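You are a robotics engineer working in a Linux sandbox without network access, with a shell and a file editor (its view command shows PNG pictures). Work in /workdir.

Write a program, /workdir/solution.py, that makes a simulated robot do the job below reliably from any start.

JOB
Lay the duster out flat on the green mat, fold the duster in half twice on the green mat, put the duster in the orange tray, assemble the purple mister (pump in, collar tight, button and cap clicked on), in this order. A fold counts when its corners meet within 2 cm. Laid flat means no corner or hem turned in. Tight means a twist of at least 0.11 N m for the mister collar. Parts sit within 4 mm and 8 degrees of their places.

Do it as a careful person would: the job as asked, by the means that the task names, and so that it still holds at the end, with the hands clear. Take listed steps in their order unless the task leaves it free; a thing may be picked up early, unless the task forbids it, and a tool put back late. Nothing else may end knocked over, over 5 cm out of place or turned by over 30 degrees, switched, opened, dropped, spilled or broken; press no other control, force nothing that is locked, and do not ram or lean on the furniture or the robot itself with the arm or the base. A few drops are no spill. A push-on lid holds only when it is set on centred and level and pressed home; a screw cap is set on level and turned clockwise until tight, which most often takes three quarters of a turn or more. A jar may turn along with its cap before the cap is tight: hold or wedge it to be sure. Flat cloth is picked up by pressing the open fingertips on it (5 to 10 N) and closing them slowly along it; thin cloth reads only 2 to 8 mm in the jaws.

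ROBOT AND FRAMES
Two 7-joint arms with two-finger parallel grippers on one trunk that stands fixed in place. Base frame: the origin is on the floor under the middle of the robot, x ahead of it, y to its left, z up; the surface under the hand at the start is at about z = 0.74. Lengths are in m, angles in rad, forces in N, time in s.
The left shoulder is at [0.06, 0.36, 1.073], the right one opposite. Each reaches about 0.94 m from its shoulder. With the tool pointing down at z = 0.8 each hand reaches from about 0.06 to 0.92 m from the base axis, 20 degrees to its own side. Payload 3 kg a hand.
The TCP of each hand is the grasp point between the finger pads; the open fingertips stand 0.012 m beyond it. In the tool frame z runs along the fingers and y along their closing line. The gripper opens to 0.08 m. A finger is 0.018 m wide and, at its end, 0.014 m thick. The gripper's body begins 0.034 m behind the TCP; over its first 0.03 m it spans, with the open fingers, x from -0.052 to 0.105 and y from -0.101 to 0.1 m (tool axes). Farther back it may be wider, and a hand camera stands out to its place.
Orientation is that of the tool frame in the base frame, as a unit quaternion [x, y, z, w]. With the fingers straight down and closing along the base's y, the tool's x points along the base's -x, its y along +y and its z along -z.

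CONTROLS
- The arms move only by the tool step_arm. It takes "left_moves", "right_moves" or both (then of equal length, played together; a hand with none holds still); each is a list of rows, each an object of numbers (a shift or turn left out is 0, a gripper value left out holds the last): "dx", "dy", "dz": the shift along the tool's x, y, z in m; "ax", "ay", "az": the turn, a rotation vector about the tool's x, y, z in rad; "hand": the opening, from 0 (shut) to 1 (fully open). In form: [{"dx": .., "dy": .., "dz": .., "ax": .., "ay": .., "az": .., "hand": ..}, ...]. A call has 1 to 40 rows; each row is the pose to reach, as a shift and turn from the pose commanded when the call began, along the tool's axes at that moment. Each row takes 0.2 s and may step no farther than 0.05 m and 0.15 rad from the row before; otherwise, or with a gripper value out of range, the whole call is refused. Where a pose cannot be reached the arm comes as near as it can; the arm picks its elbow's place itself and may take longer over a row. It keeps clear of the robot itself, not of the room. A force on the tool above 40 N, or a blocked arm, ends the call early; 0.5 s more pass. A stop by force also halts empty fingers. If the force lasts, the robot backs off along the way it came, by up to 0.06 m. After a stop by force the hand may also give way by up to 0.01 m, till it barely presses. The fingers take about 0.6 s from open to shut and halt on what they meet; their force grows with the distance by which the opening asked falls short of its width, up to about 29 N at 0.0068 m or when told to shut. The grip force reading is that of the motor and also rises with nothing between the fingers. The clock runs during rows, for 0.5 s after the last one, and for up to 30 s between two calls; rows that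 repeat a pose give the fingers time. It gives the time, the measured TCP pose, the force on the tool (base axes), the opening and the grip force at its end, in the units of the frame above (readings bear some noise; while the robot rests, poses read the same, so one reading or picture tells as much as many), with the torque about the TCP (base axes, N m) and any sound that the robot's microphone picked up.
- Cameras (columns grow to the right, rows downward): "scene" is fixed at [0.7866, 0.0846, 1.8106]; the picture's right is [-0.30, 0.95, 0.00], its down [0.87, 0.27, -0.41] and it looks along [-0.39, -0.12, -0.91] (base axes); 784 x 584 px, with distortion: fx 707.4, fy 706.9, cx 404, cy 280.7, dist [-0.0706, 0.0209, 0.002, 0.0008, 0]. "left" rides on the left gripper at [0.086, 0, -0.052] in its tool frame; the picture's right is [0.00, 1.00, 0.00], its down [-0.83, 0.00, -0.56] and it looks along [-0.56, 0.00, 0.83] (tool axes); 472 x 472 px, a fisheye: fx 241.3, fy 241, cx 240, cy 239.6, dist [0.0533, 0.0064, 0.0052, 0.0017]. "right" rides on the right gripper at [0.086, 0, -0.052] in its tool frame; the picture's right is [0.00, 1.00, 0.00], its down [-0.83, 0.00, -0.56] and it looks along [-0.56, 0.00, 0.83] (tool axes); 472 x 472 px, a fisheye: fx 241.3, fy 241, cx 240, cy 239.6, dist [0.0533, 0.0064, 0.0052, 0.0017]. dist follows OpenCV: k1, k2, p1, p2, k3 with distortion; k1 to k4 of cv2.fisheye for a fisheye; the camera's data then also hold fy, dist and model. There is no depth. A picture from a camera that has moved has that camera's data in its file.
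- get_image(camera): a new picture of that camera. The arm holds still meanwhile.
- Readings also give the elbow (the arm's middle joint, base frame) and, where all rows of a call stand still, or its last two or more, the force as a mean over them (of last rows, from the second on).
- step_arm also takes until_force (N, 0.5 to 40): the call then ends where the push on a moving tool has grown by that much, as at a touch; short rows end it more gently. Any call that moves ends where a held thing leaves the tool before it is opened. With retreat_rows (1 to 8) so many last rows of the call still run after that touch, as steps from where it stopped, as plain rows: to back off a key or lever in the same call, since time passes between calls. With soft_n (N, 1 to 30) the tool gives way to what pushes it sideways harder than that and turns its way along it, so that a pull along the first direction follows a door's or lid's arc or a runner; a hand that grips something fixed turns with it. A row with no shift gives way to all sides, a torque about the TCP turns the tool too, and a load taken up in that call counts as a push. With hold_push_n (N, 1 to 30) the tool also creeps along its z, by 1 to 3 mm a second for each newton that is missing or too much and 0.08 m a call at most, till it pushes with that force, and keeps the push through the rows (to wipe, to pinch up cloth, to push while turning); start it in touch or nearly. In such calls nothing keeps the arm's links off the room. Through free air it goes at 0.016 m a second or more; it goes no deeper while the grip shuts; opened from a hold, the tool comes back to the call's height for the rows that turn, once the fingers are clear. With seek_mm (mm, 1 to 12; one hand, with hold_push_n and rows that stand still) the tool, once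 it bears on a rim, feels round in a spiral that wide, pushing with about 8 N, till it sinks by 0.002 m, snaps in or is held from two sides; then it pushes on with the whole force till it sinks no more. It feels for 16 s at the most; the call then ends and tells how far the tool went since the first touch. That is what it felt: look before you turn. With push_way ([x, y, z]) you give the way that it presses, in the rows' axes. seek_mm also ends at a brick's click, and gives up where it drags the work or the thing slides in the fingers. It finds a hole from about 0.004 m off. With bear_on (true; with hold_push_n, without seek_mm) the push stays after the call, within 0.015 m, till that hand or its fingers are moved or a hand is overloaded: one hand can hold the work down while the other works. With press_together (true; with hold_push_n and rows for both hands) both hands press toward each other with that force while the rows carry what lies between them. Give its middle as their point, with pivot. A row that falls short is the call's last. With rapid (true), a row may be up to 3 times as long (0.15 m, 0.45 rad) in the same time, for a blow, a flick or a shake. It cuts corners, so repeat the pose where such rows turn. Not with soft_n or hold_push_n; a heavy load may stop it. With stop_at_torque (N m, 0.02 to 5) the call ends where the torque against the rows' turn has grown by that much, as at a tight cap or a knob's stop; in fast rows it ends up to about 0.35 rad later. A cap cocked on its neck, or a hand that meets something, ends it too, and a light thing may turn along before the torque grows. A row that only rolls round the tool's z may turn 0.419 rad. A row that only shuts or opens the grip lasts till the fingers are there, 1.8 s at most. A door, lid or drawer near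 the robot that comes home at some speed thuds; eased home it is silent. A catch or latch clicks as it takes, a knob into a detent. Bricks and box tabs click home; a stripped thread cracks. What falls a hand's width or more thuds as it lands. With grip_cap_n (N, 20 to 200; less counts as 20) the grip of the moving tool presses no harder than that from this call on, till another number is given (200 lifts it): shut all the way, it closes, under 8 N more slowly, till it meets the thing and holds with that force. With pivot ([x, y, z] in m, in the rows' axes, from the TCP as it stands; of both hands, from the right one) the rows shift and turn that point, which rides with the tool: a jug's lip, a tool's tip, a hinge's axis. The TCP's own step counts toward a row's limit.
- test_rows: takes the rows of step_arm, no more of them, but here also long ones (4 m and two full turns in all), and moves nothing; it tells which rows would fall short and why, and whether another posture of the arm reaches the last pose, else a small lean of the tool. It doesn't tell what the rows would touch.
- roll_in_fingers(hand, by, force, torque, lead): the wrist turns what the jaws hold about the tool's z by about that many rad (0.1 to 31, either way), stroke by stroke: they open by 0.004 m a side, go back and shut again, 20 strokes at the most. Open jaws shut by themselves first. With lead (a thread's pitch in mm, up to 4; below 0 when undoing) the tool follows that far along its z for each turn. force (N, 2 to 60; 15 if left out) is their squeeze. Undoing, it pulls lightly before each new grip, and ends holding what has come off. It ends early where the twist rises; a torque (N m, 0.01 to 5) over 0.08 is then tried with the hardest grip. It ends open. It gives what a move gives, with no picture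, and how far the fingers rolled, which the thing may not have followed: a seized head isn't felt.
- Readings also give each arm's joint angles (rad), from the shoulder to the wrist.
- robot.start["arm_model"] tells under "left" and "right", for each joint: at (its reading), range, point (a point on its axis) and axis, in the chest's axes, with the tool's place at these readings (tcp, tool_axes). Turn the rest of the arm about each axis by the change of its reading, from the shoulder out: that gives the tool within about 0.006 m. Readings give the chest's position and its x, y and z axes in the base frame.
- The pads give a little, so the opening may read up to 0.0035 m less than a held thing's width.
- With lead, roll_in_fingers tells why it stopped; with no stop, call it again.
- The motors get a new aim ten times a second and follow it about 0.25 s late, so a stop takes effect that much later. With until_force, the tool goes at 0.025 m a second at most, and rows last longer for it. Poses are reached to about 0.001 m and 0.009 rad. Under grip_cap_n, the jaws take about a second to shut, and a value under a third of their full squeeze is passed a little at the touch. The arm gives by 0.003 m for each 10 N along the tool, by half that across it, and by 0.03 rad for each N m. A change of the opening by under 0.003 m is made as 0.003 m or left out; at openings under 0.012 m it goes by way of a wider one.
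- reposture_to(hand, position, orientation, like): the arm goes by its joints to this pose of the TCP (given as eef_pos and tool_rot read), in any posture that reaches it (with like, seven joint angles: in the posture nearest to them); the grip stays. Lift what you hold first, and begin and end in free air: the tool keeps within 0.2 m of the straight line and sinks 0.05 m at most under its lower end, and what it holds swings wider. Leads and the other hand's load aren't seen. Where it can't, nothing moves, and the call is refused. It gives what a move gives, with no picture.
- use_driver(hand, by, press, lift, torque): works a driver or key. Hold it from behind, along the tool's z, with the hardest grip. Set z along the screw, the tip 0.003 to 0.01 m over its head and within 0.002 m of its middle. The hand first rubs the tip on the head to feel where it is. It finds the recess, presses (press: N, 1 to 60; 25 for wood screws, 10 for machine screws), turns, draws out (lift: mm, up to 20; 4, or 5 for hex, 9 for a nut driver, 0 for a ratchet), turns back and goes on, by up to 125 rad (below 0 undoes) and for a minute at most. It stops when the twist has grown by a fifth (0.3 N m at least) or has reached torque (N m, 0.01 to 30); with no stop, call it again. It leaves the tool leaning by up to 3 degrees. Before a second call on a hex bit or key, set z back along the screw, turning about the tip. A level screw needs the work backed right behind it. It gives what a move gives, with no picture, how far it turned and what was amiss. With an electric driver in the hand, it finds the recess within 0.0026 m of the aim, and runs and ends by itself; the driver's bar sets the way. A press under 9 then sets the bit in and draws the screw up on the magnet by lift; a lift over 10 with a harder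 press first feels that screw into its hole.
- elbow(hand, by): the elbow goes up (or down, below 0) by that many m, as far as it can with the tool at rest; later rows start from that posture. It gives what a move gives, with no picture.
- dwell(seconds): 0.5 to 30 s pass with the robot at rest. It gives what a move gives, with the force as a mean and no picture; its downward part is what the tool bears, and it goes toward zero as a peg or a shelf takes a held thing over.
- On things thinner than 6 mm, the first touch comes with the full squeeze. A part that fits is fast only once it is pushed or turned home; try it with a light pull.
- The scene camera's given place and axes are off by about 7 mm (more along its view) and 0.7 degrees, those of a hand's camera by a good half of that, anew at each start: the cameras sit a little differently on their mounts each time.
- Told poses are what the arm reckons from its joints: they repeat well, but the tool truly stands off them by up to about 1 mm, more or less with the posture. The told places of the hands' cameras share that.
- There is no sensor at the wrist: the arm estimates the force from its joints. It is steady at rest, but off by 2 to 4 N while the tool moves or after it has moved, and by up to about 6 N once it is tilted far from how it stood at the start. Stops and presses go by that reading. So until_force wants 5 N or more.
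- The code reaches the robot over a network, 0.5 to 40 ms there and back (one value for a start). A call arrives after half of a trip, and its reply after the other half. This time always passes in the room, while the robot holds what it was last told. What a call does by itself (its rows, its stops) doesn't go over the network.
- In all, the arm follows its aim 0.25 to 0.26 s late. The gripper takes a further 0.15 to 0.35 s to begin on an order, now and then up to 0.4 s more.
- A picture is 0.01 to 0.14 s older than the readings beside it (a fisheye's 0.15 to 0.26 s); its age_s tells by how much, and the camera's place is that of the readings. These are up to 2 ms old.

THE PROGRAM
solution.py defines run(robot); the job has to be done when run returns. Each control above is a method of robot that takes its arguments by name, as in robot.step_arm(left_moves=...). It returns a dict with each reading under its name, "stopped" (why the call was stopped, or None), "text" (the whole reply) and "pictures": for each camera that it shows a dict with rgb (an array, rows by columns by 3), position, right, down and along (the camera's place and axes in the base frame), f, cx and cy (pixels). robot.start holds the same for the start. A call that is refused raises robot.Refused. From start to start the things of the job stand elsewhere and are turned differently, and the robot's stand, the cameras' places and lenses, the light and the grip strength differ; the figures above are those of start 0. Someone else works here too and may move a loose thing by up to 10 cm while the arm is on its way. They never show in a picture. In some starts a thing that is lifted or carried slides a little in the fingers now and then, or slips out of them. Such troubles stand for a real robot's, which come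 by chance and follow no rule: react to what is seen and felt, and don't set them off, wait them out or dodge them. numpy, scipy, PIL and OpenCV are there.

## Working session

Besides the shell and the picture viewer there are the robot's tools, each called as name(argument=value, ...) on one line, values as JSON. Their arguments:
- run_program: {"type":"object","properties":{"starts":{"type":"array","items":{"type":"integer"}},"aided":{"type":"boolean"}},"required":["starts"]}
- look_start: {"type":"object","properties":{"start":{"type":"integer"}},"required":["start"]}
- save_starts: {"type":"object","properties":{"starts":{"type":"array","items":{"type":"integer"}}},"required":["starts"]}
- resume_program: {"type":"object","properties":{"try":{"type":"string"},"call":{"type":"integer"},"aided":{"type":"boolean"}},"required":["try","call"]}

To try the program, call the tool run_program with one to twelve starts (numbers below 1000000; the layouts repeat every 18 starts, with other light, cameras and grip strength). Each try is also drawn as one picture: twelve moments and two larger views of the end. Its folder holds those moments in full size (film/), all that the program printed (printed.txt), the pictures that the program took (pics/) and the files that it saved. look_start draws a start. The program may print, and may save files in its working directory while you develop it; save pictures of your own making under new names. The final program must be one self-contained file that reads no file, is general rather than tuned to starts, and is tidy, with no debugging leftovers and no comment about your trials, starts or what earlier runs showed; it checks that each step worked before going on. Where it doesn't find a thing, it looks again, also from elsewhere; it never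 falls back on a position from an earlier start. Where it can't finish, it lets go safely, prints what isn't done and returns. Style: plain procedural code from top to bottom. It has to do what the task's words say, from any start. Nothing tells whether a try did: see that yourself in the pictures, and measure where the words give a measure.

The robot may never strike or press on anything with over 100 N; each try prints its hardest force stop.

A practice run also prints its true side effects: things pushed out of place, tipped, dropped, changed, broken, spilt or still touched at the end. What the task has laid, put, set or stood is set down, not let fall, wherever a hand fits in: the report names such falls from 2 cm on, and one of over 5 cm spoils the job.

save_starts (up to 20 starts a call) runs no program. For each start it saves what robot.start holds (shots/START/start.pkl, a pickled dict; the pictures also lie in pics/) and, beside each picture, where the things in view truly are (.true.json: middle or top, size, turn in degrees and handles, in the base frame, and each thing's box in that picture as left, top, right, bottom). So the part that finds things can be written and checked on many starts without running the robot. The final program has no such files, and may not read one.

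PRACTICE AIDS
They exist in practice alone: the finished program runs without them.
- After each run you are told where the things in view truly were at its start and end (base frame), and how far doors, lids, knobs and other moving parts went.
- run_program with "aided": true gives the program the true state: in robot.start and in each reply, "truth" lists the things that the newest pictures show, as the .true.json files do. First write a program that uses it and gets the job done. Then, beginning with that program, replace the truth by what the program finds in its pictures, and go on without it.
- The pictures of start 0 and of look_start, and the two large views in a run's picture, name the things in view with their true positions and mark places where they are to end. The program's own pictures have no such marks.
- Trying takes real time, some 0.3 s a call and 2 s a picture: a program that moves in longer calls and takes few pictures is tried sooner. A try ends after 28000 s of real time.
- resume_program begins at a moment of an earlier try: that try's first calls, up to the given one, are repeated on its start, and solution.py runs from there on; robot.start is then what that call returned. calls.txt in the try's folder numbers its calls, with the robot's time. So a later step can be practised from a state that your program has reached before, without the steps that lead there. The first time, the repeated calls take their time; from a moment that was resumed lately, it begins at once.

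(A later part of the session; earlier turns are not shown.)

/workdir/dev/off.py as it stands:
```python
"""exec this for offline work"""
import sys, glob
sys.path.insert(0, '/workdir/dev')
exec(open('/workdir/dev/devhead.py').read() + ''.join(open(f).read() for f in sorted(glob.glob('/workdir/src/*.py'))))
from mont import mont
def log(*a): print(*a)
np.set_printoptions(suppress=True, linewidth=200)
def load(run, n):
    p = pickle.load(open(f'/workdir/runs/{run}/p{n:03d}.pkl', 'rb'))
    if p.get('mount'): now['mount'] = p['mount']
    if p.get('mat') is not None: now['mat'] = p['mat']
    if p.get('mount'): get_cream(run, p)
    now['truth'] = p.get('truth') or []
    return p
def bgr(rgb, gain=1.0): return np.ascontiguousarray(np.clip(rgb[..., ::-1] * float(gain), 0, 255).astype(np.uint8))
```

```bash
cd /workdir; cat src/10_motion.py src/15_hand.py src/40_cloth_see.py
```

```text
import cv2
import numpy as np
from scipy import ndimage
from scipy.optimize import least_squares
from scipy.spatial.transform import Rotation

cv2.setNumThreads(1)

TABLE = 0.74
TIP = 0.012                     # the fingertips stand this far beyond the TCP
FULL_OPEN = 0.08
HANDS = ("left", "right")
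SIDE = {"left": 1.0, "right": -1.0}
SHOULDER = {"left": np.array([0.06, 0.36, 1.073]), "right": np.array([0.06, -0.36, 1.073])}
DOWN = np.diag([-1.0, 1.0, -1.0])
UP = np.array([0.0, 0.0, 1.0])

now = {}                        # the robot, its latest readings and what has been measured so far


# ---------------------------------------------------------------- poses
# A pose is [x, y, z, yaw, lean_x, lean_y]: the tool points down, is turned by yaw about the vertical
# (its camera then lies toward yaw + pi) and is leaned by a level rotation vector.

def unit(v):
    v = np.asarray(v, float)
    return v / (np.linalg.norm(v) + 1e-12)


def heading(angle):
    return np.array([np.cos(angle), np.sin(angle)])


def bearing(v):
    return float(np.arctan2(v[1], v[0]))


def wrap(angle):
    return (angle + np.pi) % (2 * np.pi) - np.pi


def turned(vector):
    return Rotation.from_rotvec(vector).as_matrix()


def pose(xy, z, yaw, pitch=0.0, roll=0.0):
    """A positive pitch raises the hand's camera."""
    lean = pitch * heading(yaw + np.pi / 2) - roll * heading(yaw)
    return np.array([xy[0], xy[1], z, yaw, lean[0], lean[1]])


def shifted(q, by):
    return q + np.r_[by, np.zeros(6 - len(by))]


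def axes(q):
    return turned([q[4], q[5], 0.0]) @ turned([0.0, 0.0, q[3]]) @ DOWN


def middle_yaw(hand, q):
    """The yaw at which the last joint is in the middle of its range."""
    wrist = q[:3] - 0.207 * axes(q)[:, 2]
    return bearing(wrist - SHOULDER[hand]) - SIDE[hand] * 0.9


def unwound(hand, q):
    """The same pose with the yaw counted so that the wrist can turn to it."""
    middle = middle_yaw(hand, q)
    return np.r_[q[:3], middle + wrap(q[3] - middle), q[4:]]


def pose_of(hand, point, matrix):
    swing = np.cross(-UP, matrix[:, 2])
    lean = unit(swing) * np.arctan2(np.linalg.norm(swing), -matrix[2, 2])
    upright = turned(-lean) @ matrix @ DOWN
    return unwound(hand, np.r_[point, bearing(upright[:, 0]), lean[:2]])


def tool(hand):
    return pose_of(hand, np.array(now[hand + "_eef_pos"]), Rotation.from_quat(now[hand + "_tool_rot"]).as_matrix())


def stretch(hand, q):
    """The distance from the shoulder to the wrist."""
    along = axes(q)[:, 2]
    back = SHOULDER[hand] - (q[:3] - 0.207 * along)
    return float(np.linalg.norm(back - 0.088 * unit(back - along * (back @ along))))


def can_reach(hand, q):
    return 0.24 < stretch(hand, q) < 0.705 and abs(wrap(q[3] - middle_yaw(hand, q))) < 2.35


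def leaned_to_reach(hand, q):
    """The pose, with the fingers leaning outward as far as the arm needs to get there."""
    out = unit((q[:3] - SHOULDER[hand])[:2])
    for lean in np.arange(0.0, 1.1, 0.02):
        trial = shifted(q, [0, 0, 0, 0, lean * out[1], -lean * out[0]])
        if stretch(hand, trial) < 0.69:
            break
    return trial


def arm_frames(hand, joints):
    """A point on each joint's axis, these axes, and the tool's place and axes."""
    model = now["arm_model"][hand]
    matrix, shift = np.array(now["chest axes"], float).T, np.array(now["chest position"], float)
    points, spins = np.array(model["point"]), np.array(model["axis"])
    steps = turned(spins * (joints - model["at"])[:, None])
    for i, step in enumerate(steps):
        point = points[i].copy()
        points[i], spins[i] = shift + matrix @ point, matrix @ spins[i]
        shift, matrix = shift + matrix @ (point - step @ point), matrix @ step
    return points, spins, shift + matrix @ model["tcp"], matrix @ np.array(model["tool_axes"]).T


def posture(hand, q):
    """Joint angles for the pose, with the elbow up and no joint near its end; None if there are none."""
    low, high = np.array(now["arm_model"][hand]["range"]).T
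    joints = np.array([0.5, 0.1, 0.0, 2.0, 0.0, 1.05, -0.4])
    start = pose_of(hand, *arm_frames(hand, joints)[2:])
    for share in np.r_[np.linspace(0.07, 1.0, 14), np.ones(26)]:
        aim = start + (unwound(hand, q) - start) * share
        points, spins, place, matrix = arm_frames(hand, joints)
        error = np.r_[aim[:3] - place, Rotation.from_matrix(axes(aim) @ matrix.T).as_rotvec()]
        jacobian = np.r_[np.cross(spins, place - points).T, spins.T]
        inverse = jacobian.T @ np.linalg.inv(jacobian @ jacobian.T + 2e-4 * np.eye(6))
        spare = np.linalg.svd(jacobian)[2][-1]
        pull = -0.5 * ((2 * joints - low - high) / (high - low)) ** 9 - 0.3 * joints * [0, 0, 1, 0, 0, 0, 0]
        change = inverse @ error + spare * (spare @ pull)
        joints = np.clip(joints + change / max(1.0, 2 * np.abs(change).max()), low + 0.04, high - 0.04)
    return joints if np.linalg.norm(error[:3]) < 0.002 and np.linalg.norm(error[3:]) < 0.01 else None


# ---------------------------------------------------------------- moving

def order(control, **arguments):
    started = time.time()  #dev
    reply = getattr(now["robot"], control)(**arguments)
    now.update({name: value for name, value in reply.items() if name != "pictures"})
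    log_call(control, arguments, reply, started)  #dev
    return reply


def opening(hand):
    return now[hand + "_gripper_width"]


def row_to(start, goal, width=None):
    back = axes(start).T
    change = np.r_[back @ (goal[:3] - start[:3]), Rotation.from_matrix(back @ axes(goal)).as_rotvec()]
    row = dict(zip(("dx", "dy", "dz", "ax", "ay", "az"), map(float, change)))
    if width is not None:
        row["hand"] = float(np.clip(width / FULL_OPEN, 0.0, 1.0))
    return row


def follow(paths, step=0.08, turn=0.3, widths=None, rest=0, **options):
    """Move the hands together through their lists of poses. Returns why they were stopped, or None."""
    widths = widths or {}
    last = {hand: tool(hand) for hand in paths}
    track = []
    for goals in zip(*paths.values()):
        goals = dict(zip(paths, goals))
        count = max(max(np.linalg.norm((goals[h] - last[h])[:3]) / step, np.linalg.norm((goals[h] - last[h])[3:]) / turn)
                    for h in paths)
        count = max(1, int(np.ceil(count - 0.02)))
        track += [{h: last[h] + (goals[h] - last[h]) * (i + 1) / count for h in paths} for i in range(count)]
        last = goals
    track += [last] * rest
    if step > 0.048 or turn > 0.145:
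        options["rapid"] = True
    while track:
        start = {hand: tool(hand) for hand in paths}
        count = 1
        while count < min(40, len(track)) and all(np.linalg.norm((track[count][h] - start[h])[3:]) < 3.0 for h in paths):
            count += 1
        rows = {h + "_moves": [row_to(start[h], goals[h], widths.get(h)) for goals in track[:count]] for h in paths}
        aim, track = track[count - 1], track[count:]
        if order("step_arm", **rows, **options)["stopped"]:
            return now["stopped"]
        if any(np.linalg.norm(gap[:3]) > 0.02 or np.linalg.norm(gap[3:]) > 0.1 for gap in (tool(h) - aim[h] for h in paths)):
            return "out of reach"
    return None


def move(hand, *goals, width=None, **options):
    return follow({hand: list(goals)}, widths={hand: width}, **options)


def creep(hand, *goals, step=0.03, **options):
    return move(hand, *goals, step=step, turn=0.14, **options)


def set_jaws(widths, rows=1, **options):
    moves = {hand + "_moves": [{"hand": float(np.clip(width / FULL_OPEN, 0.0, 1.0))}] * rows for hand, width in widths.items()}
    return order("step_arm", **moves, **options)


def swing(hand, q):
    """Go to a pose through free air, and into a good posture for it."""
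    joints = posture(hand, q)
    try:
        if joints is not None:
            return order("reposture_to", hand=hand, position=q[:3].tolist(), like=joints.tolist(),
                         orientation=Rotation.from_matrix(axes(q)).as_quat().tolist())["stopped"]
    except now["robot"].Refused as error:
        log("REFUSED", hand, q.round(3), joints.round(2), error)  #dev
        pass
    log("NO POSTURE", hand, q.round(3), joints)  #dev
    return move(hand, unwound(hand, q))


def raised(hand, q, height):
    return leaned_to_reach(hand, np.r_[q[:2], height, q[3:]]) if q[2] < height - 0.005 else q


def travel(goals, height=0.98, widths=None, **options):
    """Up to a safe height, across, and down to the goals."""
    far = {hand: q for hand, q in sorted(goals.items()) if np.abs((unwound(hand, q) - tool(hand)) * [10, 10, 0, 1, 1, 1]).max() > 0.1}
    low = {hand: [raised(hand, tool(hand), height)] for hand in far if tool(hand)[2] < height - 0.005}
    stop = follow(low) if low else None
    if all(tool(hand)[2] > min(0.9, height - 0.01) for hand in low):
        stop = None
    for hand, goal in far.items():
        stop = stop or swing(hand, raised(hand, goal, height))
    return stop or follow({hand: [unwound(hand, goal)] for hand, goal in goals.items()}, widths=widths, **options)


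def parking(hand):
    return pose([0.40, SIDE[hand] * 0.42 + now.get("mat", [0.0, 0.1])[1]], 1.08, 0.0)


# ---------------------------------------------------------------- the hand's shape, in the tool frame

def block(x, y, z):
    lines = [np.linspace(low, high, int(np.ceil((high - low) / 0.009)) + 1) for low, high in (x, y, z)]
    grid = np.stack(np.meshgrid(*lines, indexing="ij"), -1)
    shell = np.ones(grid.shape[:3], bool)
    shell[1:-1, 1:-1, 1:-1] = False
    return grid[shell]


BODY = np.concatenate([block((-0.021, 0.021), (-0.102, 0.102), (-0.07, -0.034)),
                       block((-0.032, 0.032), (-0.102, 0.102), (-0.105, -0.07)),
                       block((-0.053, -0.028), (-0.017, 0.017), (-0.078, -0.038)),
                       block((0.073, 0.109), (-0.016, 0.016), (-0.08, -0.044)),
                       block((0.03, 0.073), (-0.012, 0.012), (-0.1, -0.06)),
                       block((-0.045, 0.045), (-0.045, 0.045), (-0.2, -0.105)),
                       block((-0.07, -0.03), (-0.07, -0.03), (-0.14, -0.1))])
FINGER = np.array([[x, share * np.interp(z, [-0.034, 0.0, TIP], [0.026, 0.016, 0.014]), z]
                   for x in (-0.0095, -0.003, 0.003, 0.0095) for share in (0.0, 0.33, 0.67, 1.0)
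                   for z in np.linspace(-0.034, TIP, 9)])


def body_points(q):
    return q[:3] + BODY @ axes(q).T


def finger_points(q, width):
    one = FINGER + [0.0, width / 2, 0.0]
    return q[:3] + np.concatenate([one, one * [1, -1, 1]]) @ axes(q).T


# ---------------------------------------------------------------- seeing the duster

STRIPES = 0.0353                # from one red stripe to the next


def on_mat(points, margin=0.0):
    mat = now["mat"]
    offset = np.asarray(points)[..., :2] - mat[:2]
    return np.maximum(np.abs(offset @ heading(mat[2])), np.abs(offset @ heading(mat[2] + np.pi / 2))) < mat[3] - margin


def cell_places(view):
    return to_world(view, np.stack(np.meshgrid(*map(np.arange, view["seen"].shape[::-1])), -1))


def cloth_view(shot, centre=None, z=MAT_TOP + 0.002):
    """A top view with the duster's mask, or None where it isn't to be seen."""
    view = top_view(shot, now["mat"][:2] if centre is None else centre, 0.29, z)
    red, blue, light = tints(view["rgb"])
    mat = on_mat(cell_places(view), 0.004) & view["seen"]
    green = mat & (red < -0.35)
    bare = np.median(red[green]) if green.sum() > 500 else -0.65
    dyed = opened((red > 0.3) & (blue > -0.2) & (blue < 0.25) & view["seen"], 1)
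    woven = closed(dyed, 14)
    mask = opened(np.where(mat, (red > 0.55 * bare) & (blue < 0.3) & grown(dyed, 24), woven), 2)
    found = [p for p in patches(mask, 3000) if (p & dyed).sum() > 0.35 * p.sum()]
    if not found:
        return None
    view.update(mask=ndimage.binary_fill_holes(found[0]), red=red, light=light)
    return view


def cloth_rim(view):
    """The outline, counter-clockwise, with a point every millimetre."""
    rim = to_world(view, ndimage.gaussian_filter1d(outline(view["mask"]), 2.0, axis=0, mode="wrap"))
    rim = rim if cv2.contourArea(rim.astype(np.float32), True) > 0 else rim[::-1]
    run = np.r_[0.0, np.cumsum(np.linalg.norm(np.diff(rim, axis=0), axis=1))]
    return np.stack([np.interp(np.arange(0.0, run[-1], 0.001), run, rim[:, k]) for k in (0, 1)], 1)


def cloth_tips(view, most=99):
    """The outline's tips, counter-clockwise: where their two edges would meet, the ways along these, and the outline to the next tip.
    Where there are too many, those are left out that add the least to the area between them."""
    rim = cloth_rim(view)
    ahead, behind = np.roll(rim, -35, 0) - rim, np.roll(rim, 35, 0) - rim
    angles = (np.arctan2(behind[:, 1], behind[:, 0]) - np.arctan2(ahead[:, 1], ahead[:, 0])) % (2 * np.pi)
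    found = np.flatnonzero((angles == ndimage.minimum_filter1d(angles, 70, mode="wrap")) & (angles < 2.25))
    while len(found) > most:
        found = np.delete(found, np.argmax([cv2.contourArea(np.delete(rim[found], i, 0).astype(np.float32)) for i in range(len(found))]))
    tips = []
    for index, following in zip(found, np.r_[found[1:], found[:1] + len(rim)]):
        runs = [rim[(index + way * np.arange(14, 72)) % len(rim)] for way in (1, -1)]
        ways = [np.linalg.svd(run - run.mean(0), full_matrices=False)[2][0] for run in runs]
        ways = [way * np.sign(way @ (run[-1] - run[0])) for way, run in zip(ways, runs)]
        steps = np.linalg.lstsq(np.c_[ways[0], -ways[1]], runs[1].mean(0) - runs[0].mean(0), rcond=None)[0]
        meeting = runs[0].mean(0) + steps[0] * ways[0]
        blunt = np.linalg.norm(meeting - rim[index])
        tips.append({"at": meeting if blunt < 0.02 else rim[index], "end": rim[index], "ahead": ways[0], "behind": ways[1],
                     "blunt": blunt, "angle": (bearing(ways[1]) - bearing(ways[0])) % (2 * np.pi), "edge": rim[np.arange(index, following) % len(rim)]})
    return tips


def is_corner(tip, leeway=1.0):
    return abs(tip["angle"] - np.pi / 2) < 0.3 * leeway and tip["blunt"] < 0.012 * leeway


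def cloth_edges(view, most=99):
    """The edges from tip to tip: both tips, the length, how far the outline strays from it, and the way into the cloth."""
    tips = cloth_tips(view, most)
    edges = []
    for first, second in zip(tips, tips[1:] + tips[:1]):
        inward = bearing(second["at"] - first["at"]) + np.pi / 2
        edges.append({"tips": (first, second), "length": np.linalg.norm(second["at"] - first["at"]), "inward": wrap(inward),
                      "stray": np.abs((first["edge"] - first["at"]) @ heading(inward)).max()})
    return edges


def edge_middle(edge):
    """The point of the outline halfway between the edge's tips."""
    first, second = (tip["at"] for tip in edge["tips"])
    line = edge["tips"][0]["edge"]
    return line[np.argmin(np.abs((line - (first + second) / 2) @ (second - first)))]


def cloth_area(view):
    return view["mask"].sum() * view["cell"] ** 2




def outer_corner(view, spot, outward):
    """Where the outermost edges of the layers meet, and the way that this corner points; it is looked for near this spot and way."""
    rim = cloth_rim(view)
    rim = rim[np.linalg.norm(rim - spot, axis=1) < 0.15]
    if len(rim) < 100:
        return None
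    rim = rim[np.linalg.norm(rim - rim[np.argmax(rim @ heading(outward))], axis=1) < 0.085]
    fits = []
    for way in outward + np.arange(-0.4, 0.4, 0.01):
        normals = np.array([heading(way - np.pi / 4), heading(way + np.pi / 4)])
        reach = (rim @ normals.T).max(0)
        fits.append(((reach - rim @ normals.T).min(1).mean(), reach @ normals, way))
    log("CORNER", now.get("npic"), spot, round(outward, 2), min(fits, key=lambda fit: fit[0]), truth("duster"))  #dev
    return min(fits, key=lambda fit: fit[0])[1:]


def stripes(view, corner, inward):
    """The top layer's stripes that run across this way: how evenly they lie where they are worst (1 is quite even),
    and how far inside the corner they begin."""
    inner = ndimage.distance_transform_edt(view["mask"]) * view["cell"]
    weight, places = (inner > 0.004).astype(np.float32), cell_places(view) - corner
    wave = np.exp(-2j * np.pi * (places @ heading(inward) / STRIPES - 0.25))

    def local(values):
        return ndimage.gaussian_filter(values * weight, 0.017 / view["cell"]) / (ndimage.gaussian_filter(weight, 0.017 / view["cell"]) + 1e-6)

    signal = (view["red"] - local(view["red"])) * wave
    near, inside = local(signal.real) + 1j * local(signal.imag), inner > 0.014
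    mean, start = near[inside].mean(), near[inside & (np.linalg.norm(places, axis=-1) < 0.07)].sum()
    return (near[inside] / mean).real.min(), -np.angle(start) * STRIPES / (2 * np.pi)
```

```bash
cd /workdir; ls runs/092_start9; grep -n -A14 "TNECK" runs/092_start9/log.txt | cut -c1-330 | head -60; cat dev/e40.py dev/show.py
```

```text
calls.txt
film
film.png
log.txt
moves.pkl
p001.pkl
p002.pkl
p003.pkl
p004.pkl
p005.pkl
p006.pkl
p007.pkl
p008.pkl
p009.pkl
p010.pkl
p011.pkl
p012.pkl
pics
printed.txt
solution.py
91:TNECK 11 along [ 6. -3. -3.  0.] across [  1.   7.   6. -13.] z [ 1.  2. 13. 22.] xy 21 max 29
92-#71 t=338.5 (17s)  n21  R [0.7564, -0.186, 0.7872] [0.46, 0.01, -0.0] F[0.8, 0.1, -0.4] w0.004 J[0.2, 0.9, -0.0, 1.5, 0.0, 0.8, -0.2] | stops so far: 2, the hardest at 45 N stopped in row 14 (right hand): the force on the tool passed its limit at 45 N (the readings are from after the stop); the commanded pose is now the measu
93-#72 t=339.6 (4s)  n3  L [0.4005, 0.538, 1.0798] [0.01, 0.0, -0.01] F[0.4, 0.6, -0.1] w0.0798 J[-0.5, -0.5, -0.0, 2.6, -0.0, 1.1, -0.5] R [0.7568, -0.1859, 0.7869] [0.46, 0.01, -0.0] F[-0.9, 0.1, 2.9] w0.004 J[0.2, 0.9, -0.0, 1.5, 0.0, 0.8, -0.2] | stops so far: 2, the hardest at 45 N
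94-#73 t=340.7 (4s)  n1  L [0.4004, 0.538, 1.0799] [0.01, 0.0, -0.01] F[0.3, 0.6, 0.0] w0.0398 J[-0.5, -0.5, -0.0, 2.6, -0.0, 1.1, -0.5] | stops so far: 2, the hardest at 45 N
95-#74 t=341.6 (5s)  n2  L [0.3999, 0.5382, 1.1597] [0.01, 0.0, -0.01] F[0.2, 0.0, -0.7] w0.0398 J[-0.5, -0.6, -0.0, 2.4, -0.0, 1.3, -0.5] | stops so far: 2, the hardest at 45 N
96-#75 t=343.0 (5s)  n1  L [0.4, 0.5383, 1.1594] [0.01, 0.0, -0.01] F[0.0, -0.2, -0.5] w0.0 J[-0.5, -0.6, -0.0, 2.4, -0.0, 1.3, -0.5] | stops so far: 2, the hardest at 45 N
97-#76 t=344.3 (5s)  n1  L [0.3998, 0.5383, 1.1594] [0.01, 0.0, -0.01] F[-0.1, -0.2, -0.4] w0.04 J[-0.5, -0.6, -0.0, 2.4, -0.0, 1.3, -0.5] | stops so far: 2, the hardest at 45 N
98-#77 t=345.1 (4s)  n1  L [0.4008, 0.5385, 1.0806] [-0.0, -0.0, 0.0] F[-0.2, 0.0, 0.8] w0.04 J[-0.5, -0.5, -0.0, 2.6, -0.0, 1.1, -0.5] | stops so far: 2, the hardest at 45 N
99-#78 t=350.2 (20s)  n23  R [0.5642, 0.12, 0.781] [1.2, 0.01, -0.0] F[-0.4, -1.3, -1.3] w0.004 J[0.6, 0.9, 0.2, 1.6, -0.2, 0.7, -0.3] | stops so far: 2, the hardest at 45 N
100-#79 t=351.4 (4s)  n1  R [0.5638, 0.12, 0.7808] [1.2, 0.0, 0.01] F[0.2, -1.0, -1.3] w0.04 J[0.6, 0.9, 0.2, 1.6, -0.2, 0.7, -0.3] | stops so far: 2, the hardest at 45 N
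101-#80 t=352.3 (3s)  n2  R [0.5636, 0.1197, 0.8605] [1.2, 0.01, 0.01] F[0.7, 0.6, -1.9] w0.04 J[0.6, 0.7, 0.2, 1.6, -0.1, 0.8, -0.4] | stops so far: 2, the hardest at 45 N
102-#81 t=353.4 (1s)  n1  R [0.5636, 0.1197, 0.8605] [1.2, 0.01, 0.01] F[0.5, 0.6, -0.7] w0.0 J[0.6, 0.7, 0.2, 1.6, -0.1, 0.8, -0.4] | stops so far: 2, the hardest at 45 N
103-#82 t=354.5 (1s)  n1  R [0.5636, 0.1197, 0.8605] [1.2, 0.01, 0.01] F[0.5, 0.6, -0.7] w0.04 J[0.6, 0.7, 0.2, 1.6, -0.1, 0.8, -0.4] | stops so far: 2, the hardest at 45 N
104-#83 t=355.2 (1s)  n1  L [0.4001, 0.5382, 1.0802] [0.01, 0.01, 0.0] F[0.7, 0.2, 0.8] w0.04 J[-0.5, -0.5, -0.0, 2.6, -0.0, 1.1, -0.5] | stops so far: 2, the hardest at 45 N
105-#84 t=356.1 (1s)  n2  R [0.5632, 0.1192, 0.9796] [1.2, 0.01, 0.0] F[0.9, 1.1, -1.5] w0.04 J[0.6, 0.5, 0.2, 1.6, -0.1, 1.1, -0.4] | stops so far: 2, the hardest at 45 N
def run(robot):
    begin(robot); restore('050_start%d'%start_number(),12); now['peek']=1
    now['tray']=(np.array([0.7646,-0.209]),0.157); now['bottle']=np.array([0.5408,-0.1372,0.874,0.0,0.0,1.0])
    v=cloth_view(picture('left')); show(v)
    fold_once(v)
    v=look_at_duster(); show(v,'fold1'); log('RESULT fold1',now['npic'],is_halved(v),pair_gaps())
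    fold_again(v)
    v=look_at_duster(); show(v,'fold2')
    log('RESULT fold2',now['npic'],'call',now['calls'],*gaps(LENGTHWISE),open_corner(v,LENGTHWISE-np.pi/4))
    if gaps(0)[-3]>30: return
    out=LENGTHWISE-np.pi/4
    make_way_for('right')
    draw_into_tray(*outer_corner(v,cloth_rim(v).mean(0)+0.1*heading(out),out))
    v=look_into_tray(); log('RESULT tray',now['npic'],'call',now['calls'],v and off_tray(cloth_rim(v)).max().round(3),*gaps(now['tray'][1]),v and open_corner(v,now['tray'][1]-np.pi/4))
def show(v,tag='flat?'):
    if v is None: log('LOOK',now['npic'],tag,'call',now['calls'],'t',now['time'],0); return
    log('LOOK',now['npic'],tag,'call',now['calls'],'t',now['time'],round(cloth_area(v)/0.09,3),[(int(e['length']*1000),int(e['stray']*1000)) for e in cloth_edges(v)],truth('duster'))
def gaps(way):
    if not truth('duster'): return ('no truth',)
    c=np.array(truth('duster')['own_corners']); m=c.mean(0)
    return 'along',((c-m)[:,:2]@heading(way)*1000).round(),'across',((c-m)[:,:2]@heading(way+np.pi/2)*1000).round(),'z',(c[:,2]*1000-743).round(),'xy',round(1000*max(np.linalg.norm((a-b)[:2]) for a in c for b in c)),'max',round(1000*max(np.linalg.norm(a-b) for a in c for b in c))
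def pair_gaps():
    if not truth('duster'): return None
    c=np.array(truth('duster')['own_corners']); d=np.linalg.norm(c[:,None]-c,axis=2)+np.eye(4)
    return (d.min(1)*1000).round()
```

```bash
cd /workdir; sed -n 84,92p runs/092_start9/log.txt | cut -c1-700; ls runs/092_start9/film; cat runs/092_start9/printed.txt | tail -5; cat dev/raw.py | head -30
```

```text
DOWN 9 [([-7.0, -3.2, 16.9], [-0.72, -0.3, -0.29])] {'name': 'duster', 'centre': [0.69, 0.051, 0.747], 'corners': [[0.59, 0.025, 0.754], [0.724, -0.045, 0.75], [0.786, 0.09, 0.747], [0.661, 0.152, 0.754]], 'top_z': 0.763, 'own_corners': [[0.717, -0.039, 0.744], [0.725, -0.043, 0.744], [0.724, -0.045, 0.75], [0.705, -0.038, 0.763]], 'lies_open': 0.26}
#67 t=333.5 (13s)  n13  R [0.7127, -0.0105, 0.7576] [0.34, 0.08, 0.02] F[-0.4, -6.0, 18.7] w0.0115 J[0.5, 1.0, 0.0, 1.3, 0.1, 0.8, 0.1] | stops so far: 1, the hardest at 40 N
#68 image right -> p010
TENT 10 [([-0.4, -6.0, 18.7], 0.0115)] {'name': 'duster', 'centre': [0.692, 0.048, 0.748], 'corners': [[0.596, 0.016, 0.754], [0.704, -0.027, 0.743], [0.787, 0.09, 0.747], [0.668, 0.147, 0.748]], 'top_z': 0.766, 'own_corners': [[0.711, -0.021, 0.743], [0.715, -0.015, 0.745], [0.714, -0.016, 0.751], [0.702, -0.025, 0.763]], 'lies_open': 0.25}
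#69 t=335.2 (6s)  n1  R [0.7119, -0.0084, 0.7577] [0.35, 0.08, 0.02] F[-0.4, -1.3, 19.2] w0.0042 J[0.5, 1.0, 0.0, 1.3, 0.1, 0.8, 0.1] | stops so far: 1, the hardest at 40 N
PINCH 0.0 [('right', 0.7577, 0.0042, 19.2)]
#70 image right -> p011
TNECK 11 along [ 6. -3. -3.  0.] across [  1.   7.   6. -13.] z [ 1.  2. 13. 22.] xy 21 max 29
#71 t=338.5 (17s)  n21  R [0.7564, -0.186, 0.7872] [0.46, 0.01, -0.0] F[0.8, 0.1, -0.4] w0.004 J[0.2, 0.9, -0.0, 1.5, 0.0, 0.8, -0.2] | stops so far: 2, the hardest at 45 N stopped in row 14 (right hand): the force on the tool passed its limit at 45 N (the readings are from after the stop); the commanded pose is now the measured one
00_230s.png
01_243s.png
02_258s.png
03_258s.png
04_273s.png
05_290s.png
06_307s.png
07_323s.png
08_341s.png
09_341s.png
10_361s.png
11_361s.png
                           ~~~~~~~~~^^^
  File "solution.py", line 573, in cloth_rim
    rim = to_world(view, ndimage.gaussian_filter1d(outline(view["mask"]), 2.0, axis=0, mode="wrap"))
                                                           ~~~~^^^^^^^^
TypeError: 'NoneType' object is not subscriptable
exec(open('/workdir/dev/off.py').read())
# raw.py cols scale flip run:n,n ...
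ims=[];lab=[]
for a in sys.argv[4:]:
    run,ns=a.split(':')
    for n in ns.split(','):
        if not os.path.exists(f'/workdir/runs/{run}/p{int(n):03d}.pkl'): continue
        p=load(run,int(n)); im=bgr(p['rgb'],min(2.0,210/np.percentile(p['rgb'],97)))
        d=truth('duster')
        if d and p['camera']!='scene':
            for i,c in enumerate(d['own_corners']):
                q=project(p,np.array(c)); 
                if np.abs(q).max()<2000: cv2.circle(im,tuple(int(x) for x in q),4,[(255,255,0),(0,255,255),(255,0,0),(0,255,0)][i],-1)
        if sys.argv[3]=='1': im=np.ascontiguousarray(im[::-1,::-1])
        ims.append(im); lab.append(f'{run[9:]}:{n}')
cv2.imwrite('/workdir/v/a.png',mont(ims,int(sys.argv[1]),float(sys.argv[2]),1,lab))
```

View /workdir/runs/092_start9/film.png

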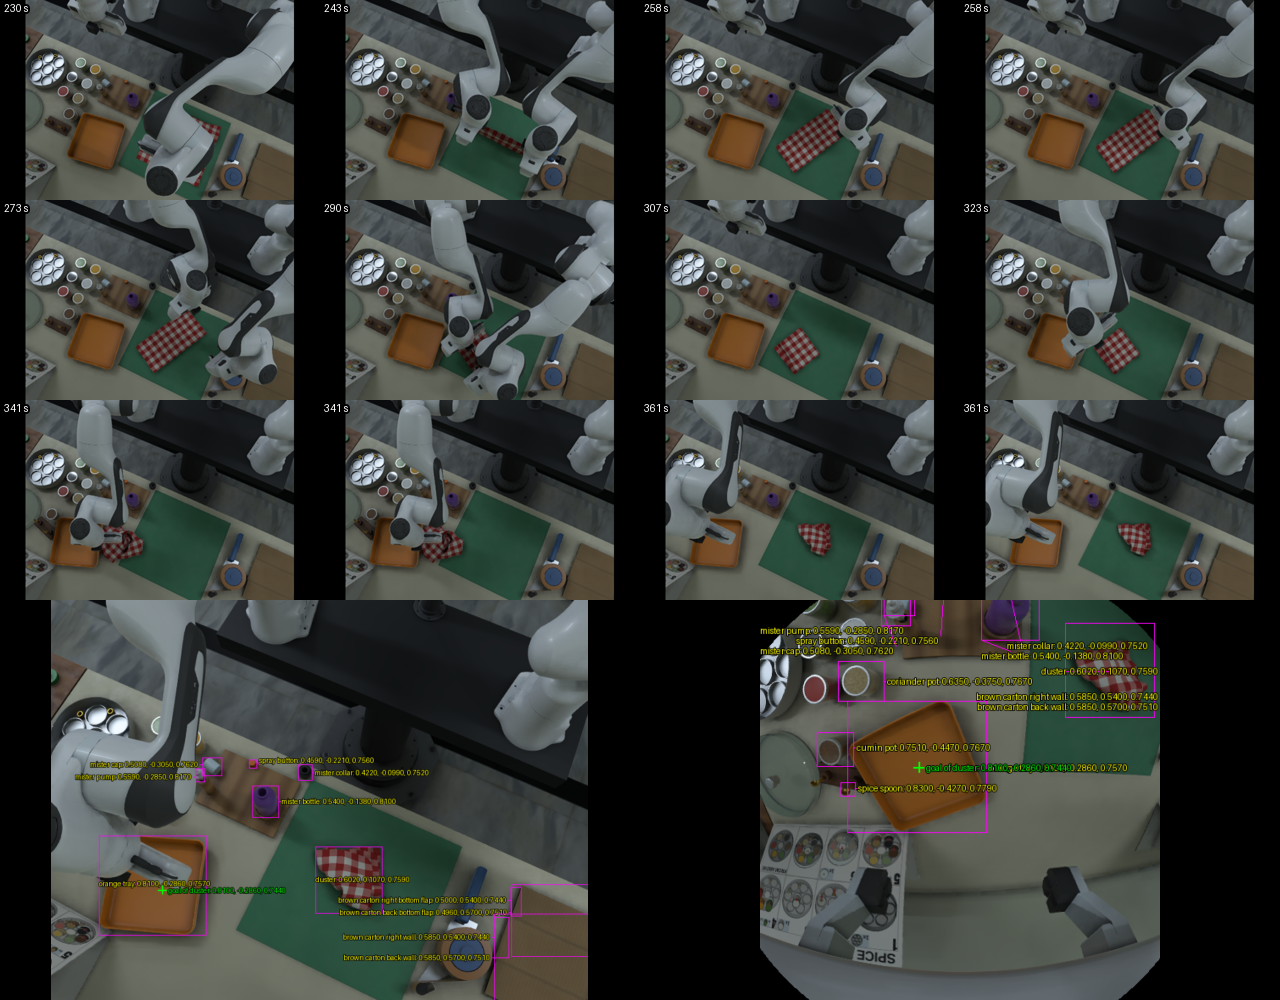

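```bash
cd /workdir; grep -n -A48 "^def squeeze_pose" dev/old50h.py; for r in runs/07[6-9]* runs/08*; do echo "== $r"; grep -E "^(RESULT|TNECK|DRAWN|TFREE|SQUEEZ|NECK)" $r/log.txt | cut -c1-200; done
```

```text
418:def squeeze_pose(tip, outward, pitch=0.0):
419-    """A pinch takes only the layer that it touches. The right fingertips stand on the mat on both sides of a corner, to take them all."""
420-    return unwound("right", pose(tip - 0.026 * heading(outward), TOUCH, outward + np.pi, pitch))
421-
422-
423-def pin_and_set(poses, inward, width):
424-    """The jaws go slowly to this width, while the finger that lies this way keeps its place. The poses are those for shut jaws."""
425-    for _ in range(5):
426-        rows = {}
427-        for hand, q in poses.items():
428-            widths = np.linspace(opening(hand), width, 13)[[*range(13), 12]]
429-            rows[hand + "_moves"] = [row_to(tool(hand), shifted(q, -was / 2 * inward), aim) for was, aim in zip(widths, widths[1:])]
430-        if not order("step_arm", **rows)["stopped"]:
431-            return
432-
433-
434-def scoop(poses, inward):
435-    """A pinch takes only the layer that it touches. So one fingertip pins all layers, and the other, on the mat, pushes their edges in."""
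436-    press_along({hand: shifted(q, -(opening(hand) / 2 + (hand == "right") * 0.008) * inward) for hand, q in poses.items()}, 0.005)
437-    press_along({hand: shifted(q, -opening(hand) / 2 * inward) for hand, q in poses.items()}, 0.005)
438-    if now.get("peek"): picture("right"); log("DOWN", now["npic"], [(now[h + "_force"], now[h + "_torque"]) for h in poses], truth("duster"))  #dev
439-    pin_and_set(poses, inward, 0.013)
440-    if now.get("peek"): picture("right"); log("TENT", now["npic"], [(now[h + "_force"], opening(h)) for h in poses], truth("duster"))  #dev
441-    return close_on({hand: shifted(q, -0.004 * inward) for hand, q in poses.items()}, [0.0], WIDE)
442-
443-
444-def held_end(place, z, way, span):
445-    """The right hand's pose at this place and the left one's beside it, both facing this way. The left one leans away to have room."""
446-    poses = {"right": pose(place, z, way + np.pi / 2, -0.06), "left": pose(place + span * heading(way + np.pi / 2), z + 0.002, way - np.pi / 2, -0.46)}
447-    for lean in np.arange(0.04, 0.4, 0.02):
448-        leaned = {hand: unwound(hand, shifted(q, np.r_[0, 0, 0, 0, lean * heading(way - np.pi / 2)])) for hand, q in poses.items()}
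449-        if all(stretch(hand, q) < 0.695 for hand, q in leaned.items()):
450-            break
451-    return leaned
452-
453-
454-def fold_again(view):
455-    """The hands take the near end, both layers of it, and lay it over onto the far end."""
456-    edges = sorted(cloth_edges(view, 4), key=lambda edge: np.cos(edge["inward"] - LENGTHWISE))
457-    way, span, corner = edges[-1]["inward"], edges[-1]["length"] - 0.026, edges[0]["tips"][0]["at"]
458-    ahead, aside = heading(way), heading(way + np.pi / 2)
459-    start = edges[-1]["tips"][1]["at"] + SCOOP * ahead + 0.014 * aside
460-    poses = held_end(start, TOUCH - 0.001, way, span)
461-    above = {hand: shifted(q, np.r_[-(WIDE / 2 + (hand == "right") * 0.008) * ahead, 0.08]) for hand, q in poses.items()}
462-    if travel({"left": shifted(above["left"], 0.1 * aside), "right": above["right"]}, widths=dict.fromkeys(HANDS, WIDE), rest=1):
463-        return False
464-    if creep("left", above["left"]) or move_pair([{hand: shifted(q, [0, 0, -0.068]) for hand, q in above.items()}], 0.03, 0.14) or not scoop(poses, ahead):
465-        return False
466-    if now.get("peek"): picture("right"); log("NECK", now["npic"], tool("left") - poses["left"], tool("right") - poses["right"], truth("duster"))  #dev
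== runs/076_start9
NECK 4 [0.5468 0.2605 0.7557] [0.4596 0.176  0.7601] {'name': 'duster', 'centre': [0.595, 0.126, 0.747], 'corners': [[0.447, 0.167, 0.751], [0.643, -0.029, 0.758], [0.746, 0.065, 0.749], [0.547, 0.266
RESULT fold2 14 call 53 along [-13.  -7.   6.  15.] across [ 9.  4. -5. -8.] max 51
== runs/077_start9
NECK 3 [0.5493 0.2591 0.7552] [0.463  0.1698 0.7601] {'name': 'duster', 'centre': [0.598, 0.123, 0.747], 'corners': [[0.456, 0.163, 0.747], [0.644, -0.035, 0.75], [0.75, 0.065, 0.749], [0.549, 0.264, 
RESULT fold2 10 call 62 along [ 40. -51. -52.  64.] across [-102.   49.   35.   18.] max 176
== runs/078_start9
NECK 3 [0.00253422 0.00134408 0.0025     0.00237629 0.00856541 0.00052857] [-2.89367131e-04  7.42609902e-05 -9.00000000e-04 -4.42523168e-03
RESULT fold2 11 call 54 along [ 2. -3. -6.  7.] across [  4.  14.  -8. -10.] max 30
RESULT even 13 call 75 along [-1. -4. -3.  8.] across [ 1. 10. -9. -2.] max 24
TNECK 14 along [-0.  2. -7.  5.] across [  1.   7. -10.   2.] max 25 {'name': 'duster', 'centre': [0.625, 0.05, 0.753], 'corners': [[0.554, -0.009, 0.755], [0.676, -0.038, 0.762], [0.709, 0.095, 0.744
DRAWN 15 None 0.0058 along [-1. -5.  6. -1.] across [  0.   5. -10.   5.] max 25 {'name': 'duster', 'centre': [0.67, -0.035, 0.769], 'corners': [[0.609, -0.094, 0.745], [0.718, -0.115, 0.804], [0.756,
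DRAWN 16 None 0.0058 along [-1. -6.  7. -2.] across [-0.  4. -9.  5.] max 25 {'name': 'duster', 'centre': [0.726, -0.108, 0.774], 'corners': [[0.663, -0.118, 0.775], [0.766, -0.196, 0.774], [0.813, -0
RESULT tray 17 along [  3. -11.   0.   7.] across [  3.  -1. -13.  11.] max 30 {'name': 'duster', 'centre': [0.779, -0.202, 0.755], 'corners': [[0.698, -0.226, 0.751], [0.831, -0.288, 0.76], [0.856, -
== runs/079_start9
NECK 3 [ 0.00013696  0.0006937   0.0009      0.00115261  0.00314803 -0.00033244] [-0.00016023 -0.00022967 -0.0008      0.00570623 -0.00113076 -0.00330654] {'name': 'duster', 'centre': [0.62, 0.121, 0.
RESULT fold2 11 call 50 along [ -9.  -3. -15.  28.] across [-7.  5.  9. -8.] xy 46 max 46
RESULT tray 12 along [  71.   58.   55. -183.] across [  0.  -5. -13.  18.] xy 255 max 256 {'name': 'duster', 'centre': [0.747, -0.172, 0.766], 'corners': [[0.672, -0.073, 0.749], [0.708, -0.243, 0.74
== runs/080_start9
NECK 5 [-0.00338618 -0.00622579  0.0013     -0.00277825  0.00276091 -0.00886538] [-0.00291769 -0.00515005  0.0013     -0.00253958  0.00405724 -0.00675092] {'name': 'duster', 'centre': [0.63, 0.13, 0.7
RESULT fold2 13 call 52 along [  6.   7. -19.   6.] across [ 1. 10. -4. -6.] xy 30 max 34
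== runs/081_start9
NECK 5 [-3.26658199e-03 -4.74334491e-03  1.10000000e-03 -1.28572076e-03
RESULT fold2 14 call 54 along [ -1.  -1. -14.  16.] across [-4. -1. 14. -9.] xy 38 max 38
== runs/082_start9
RESULT MISS fold2
== runs/083_start9
NECK 5 [-0.00502934  0.00397485  0.0007     -0.0009759  -0.00637279 -0.00340349] [-0.00630955  0.0038976   0.0016     -0.00205995 -0.00642925 -0.00148314] {'name': 'duster', 'centre': [0.616, 0.089, 0
RESULT fold2 13 call 52 along [  1.  -6.  15. -10.] across [ 4.  0. -3. -1.] xy 25 max 28
== runs/084_start9
NECK 5 [-0.00524455  0.00322294  0.0009      0.00307926  0.00593465 -0.00322258] [-0.00664459  0.00466856  0.0017      0.00104703 -0.00205928 -0.00119911] {'name': 'duster', 'centre': [0.618, 0.091, 0
RESULT fold2 13 call 54 along [-11. -13.  13.  11.] across [ 1. -1. -0. -0.] xy 27 max 28
== runs/085_start9
NECK 5 [-0.00401881  0.00462553  0.0011     -0.00476575  0.00044639 -0.01245914] [-4.34099170e-03  4.32002776e-03  1.70000000e-03 -3.08134552e-03
RESULT fold2 13 call 53 along [ 1. -1.  3. -3.] across [-1.  0.  1. -1.] xy 6 max 15
TNECK 14 along [ 1. -1.  1. -0.] across [-0. -1. -0.  2.] xy 3 max 30 {'name': 'duster', 'centre': [0.685, 0.055, 0.749], 'corners': [[0.588, 0.022, 0.75], [0.712, -0.032, 0.755], [0.782, 0.084, 0.75]
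DRAWN 15 None 0.005 along [ 1. -2.  1.  0.] across [-1. -2. -2.  4.] xy 6 max 32 {'name': 'duster', 'centre': [0.708, -0.022, 0.763], 'corners': [[0.62, -0.058, 0.749], [0.737, -0.106, 0.799], [0.799,
DRAWN 16 None 0.005 along [-1. -3.  0.  4.] across [-1. -1. -1.  2.] xy 8 max 28 {'name': 'duster', 'centre': [0.737, -0.097, 0.771], 'corners': [[0.668, -0.067, 0.775], [0.763, -0.183, 0.766], [0.825
RESULT tray 17 along [-2. -4.  2.  3.] across [ 4. -4.  4. -3.] xy 10 max 22 {'name': 'duster', 'centre': [0.765, -0.192, 0.755], 'corners': [[0.689, -0.188, 0.758], [0.818, -0.279, 0.766], [0.838, -0
== runs/086_start9
NECK 5 [-0.00571279  0.00385754  0.0009     -0.00258507 -0.00373905 -0.00587052] [-0.00573186  0.00352401  0.0015     -0.00097348 -0.00343774 -0.00667741] {'name': 'duster', 'centre': [0.618, 0.091, 0
RESULT fold2 13 call 53 along [-0. -0.  1. -1.] across [ 1. -1.  0.  0.] xy 2 max 16
TNECK 16 along [ 3.  4.  1. -8.] across [ 8.  2. -4. -6.] xy 18 max 36 {'name': 'duster', 'centre': [0.683, 0.056, 0.749], 'corners': [[0.587, 0.026, 0.754], [0.713, -0.033, 0.767], [0.776, 0.088, 0.7
RESULT tray 20 along [ 7.  5. -4. -8.] across [ 18.  21. -20. -20.] xy 43 max 44 {'name': 'duster', 'centre': [0.767, -0.205, 0.752], 'corners': [[0.685, -0.145, 0.753], [0.711, -0.291, 0.75], [0.852,
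== runs/087_start9
NECK 5 [-0.00508547  0.00371632  0.001       0.0035709  -0.01088191 -0.01046464] [-0.00544371  0.0037527   0.0015      0.00045282  0.0016698  -0.0036969 ] {'name': 'duster', 'centre': [0.618, 0.09, 0.
RESULT fold2 13 call 53 along [ 0. -2.  3. -1.] across [ 1. -2.  2. -1.] xy 6 max 16
TNECK 16 along [ 0. -2.  3. -2.] across [ 1. -2.  1. -1.] xy 6 max 16 {'name': 'duster', 'centre': [0.689, 0.053, 0.748], 'corners': [[0.592, 0.03, 0.757], [0.718, -0.041, 0.749], [0.784, 0.088, 0.749
RESULT tray 20 along [-21. -14.  21.  14.] across [-38.  59.  27. -48.] xy 110 max 110 {'name': 'duster', 'centre': [0.788, -0.227, 0.76], 'corners': [[0.693, -0.175, 0.757], [0.765, -0.305, 0.782], [
== runs/088_start9
RESULT fold2 4 call 45 along [-5.  5.  4. -4.] across [-1.  3. -2.  0.] xy 11 max 20
TNECK 7 along [ 1.  1.  1. -3.] across [-6.  4.  2.  0.] xy 10 max 33 {'name': 'duster', 'centre': [0.687, 0.052, 0.747], 'corners': [[0.589, 0.022, 0.756], [0.72, -0.013, 0.744], [0.787, 0.08, 0.75],
DRAWN 8 None 0.0046 along [-6.  4.  2.  0.] across [-3. -0. -0.  4.] xy 10 max 32 {'name': 'duster', 'centre': [0.71, -0.034, 0.754], 'corners': [[0.615, -0.072, 0.752], [0.742, -0.093, 0.771], [0.81,
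DRAWN 9 None 0.0046 along [-6.  4.  2. -1.] across [-3.  0. -1.  4.] xy 10 max 34 {'name': 'duster', 'centre': [0.735, -0.11, 0.767], 'corners': [[0.639, -0.138, 0.784], [0.732, -0.178, 0.765], [0.838
DRAWN 10 None 0.0046 along [-3.  3.  2. -4.] across [-6.  2.  1.  2.] xy 10 max 33 {'name': 'duster', 'centre': [0.742, -0.193, 0.752], 'corners': [[0.673, -0.257, 0.766], [0.773, -0.262, 0.753], [0.8
RESULT tray 12 along [-1. -7.  5.  2.] across [-6.  4.  4. -1.] xy 12 max 28 {'name': 'duster', 'centre': [0.762, -0.212, 0.749], 'corners': [[0.681, -0.15, 0.76], [0.707, -0.297, 0.753], [0.844, -0.2
== runs/089_start9
RESULT fold2 4 call 46 along [ 36.  35.  24. -95.] across [-23. -23. -24.  71.] xy 162 max 162
```

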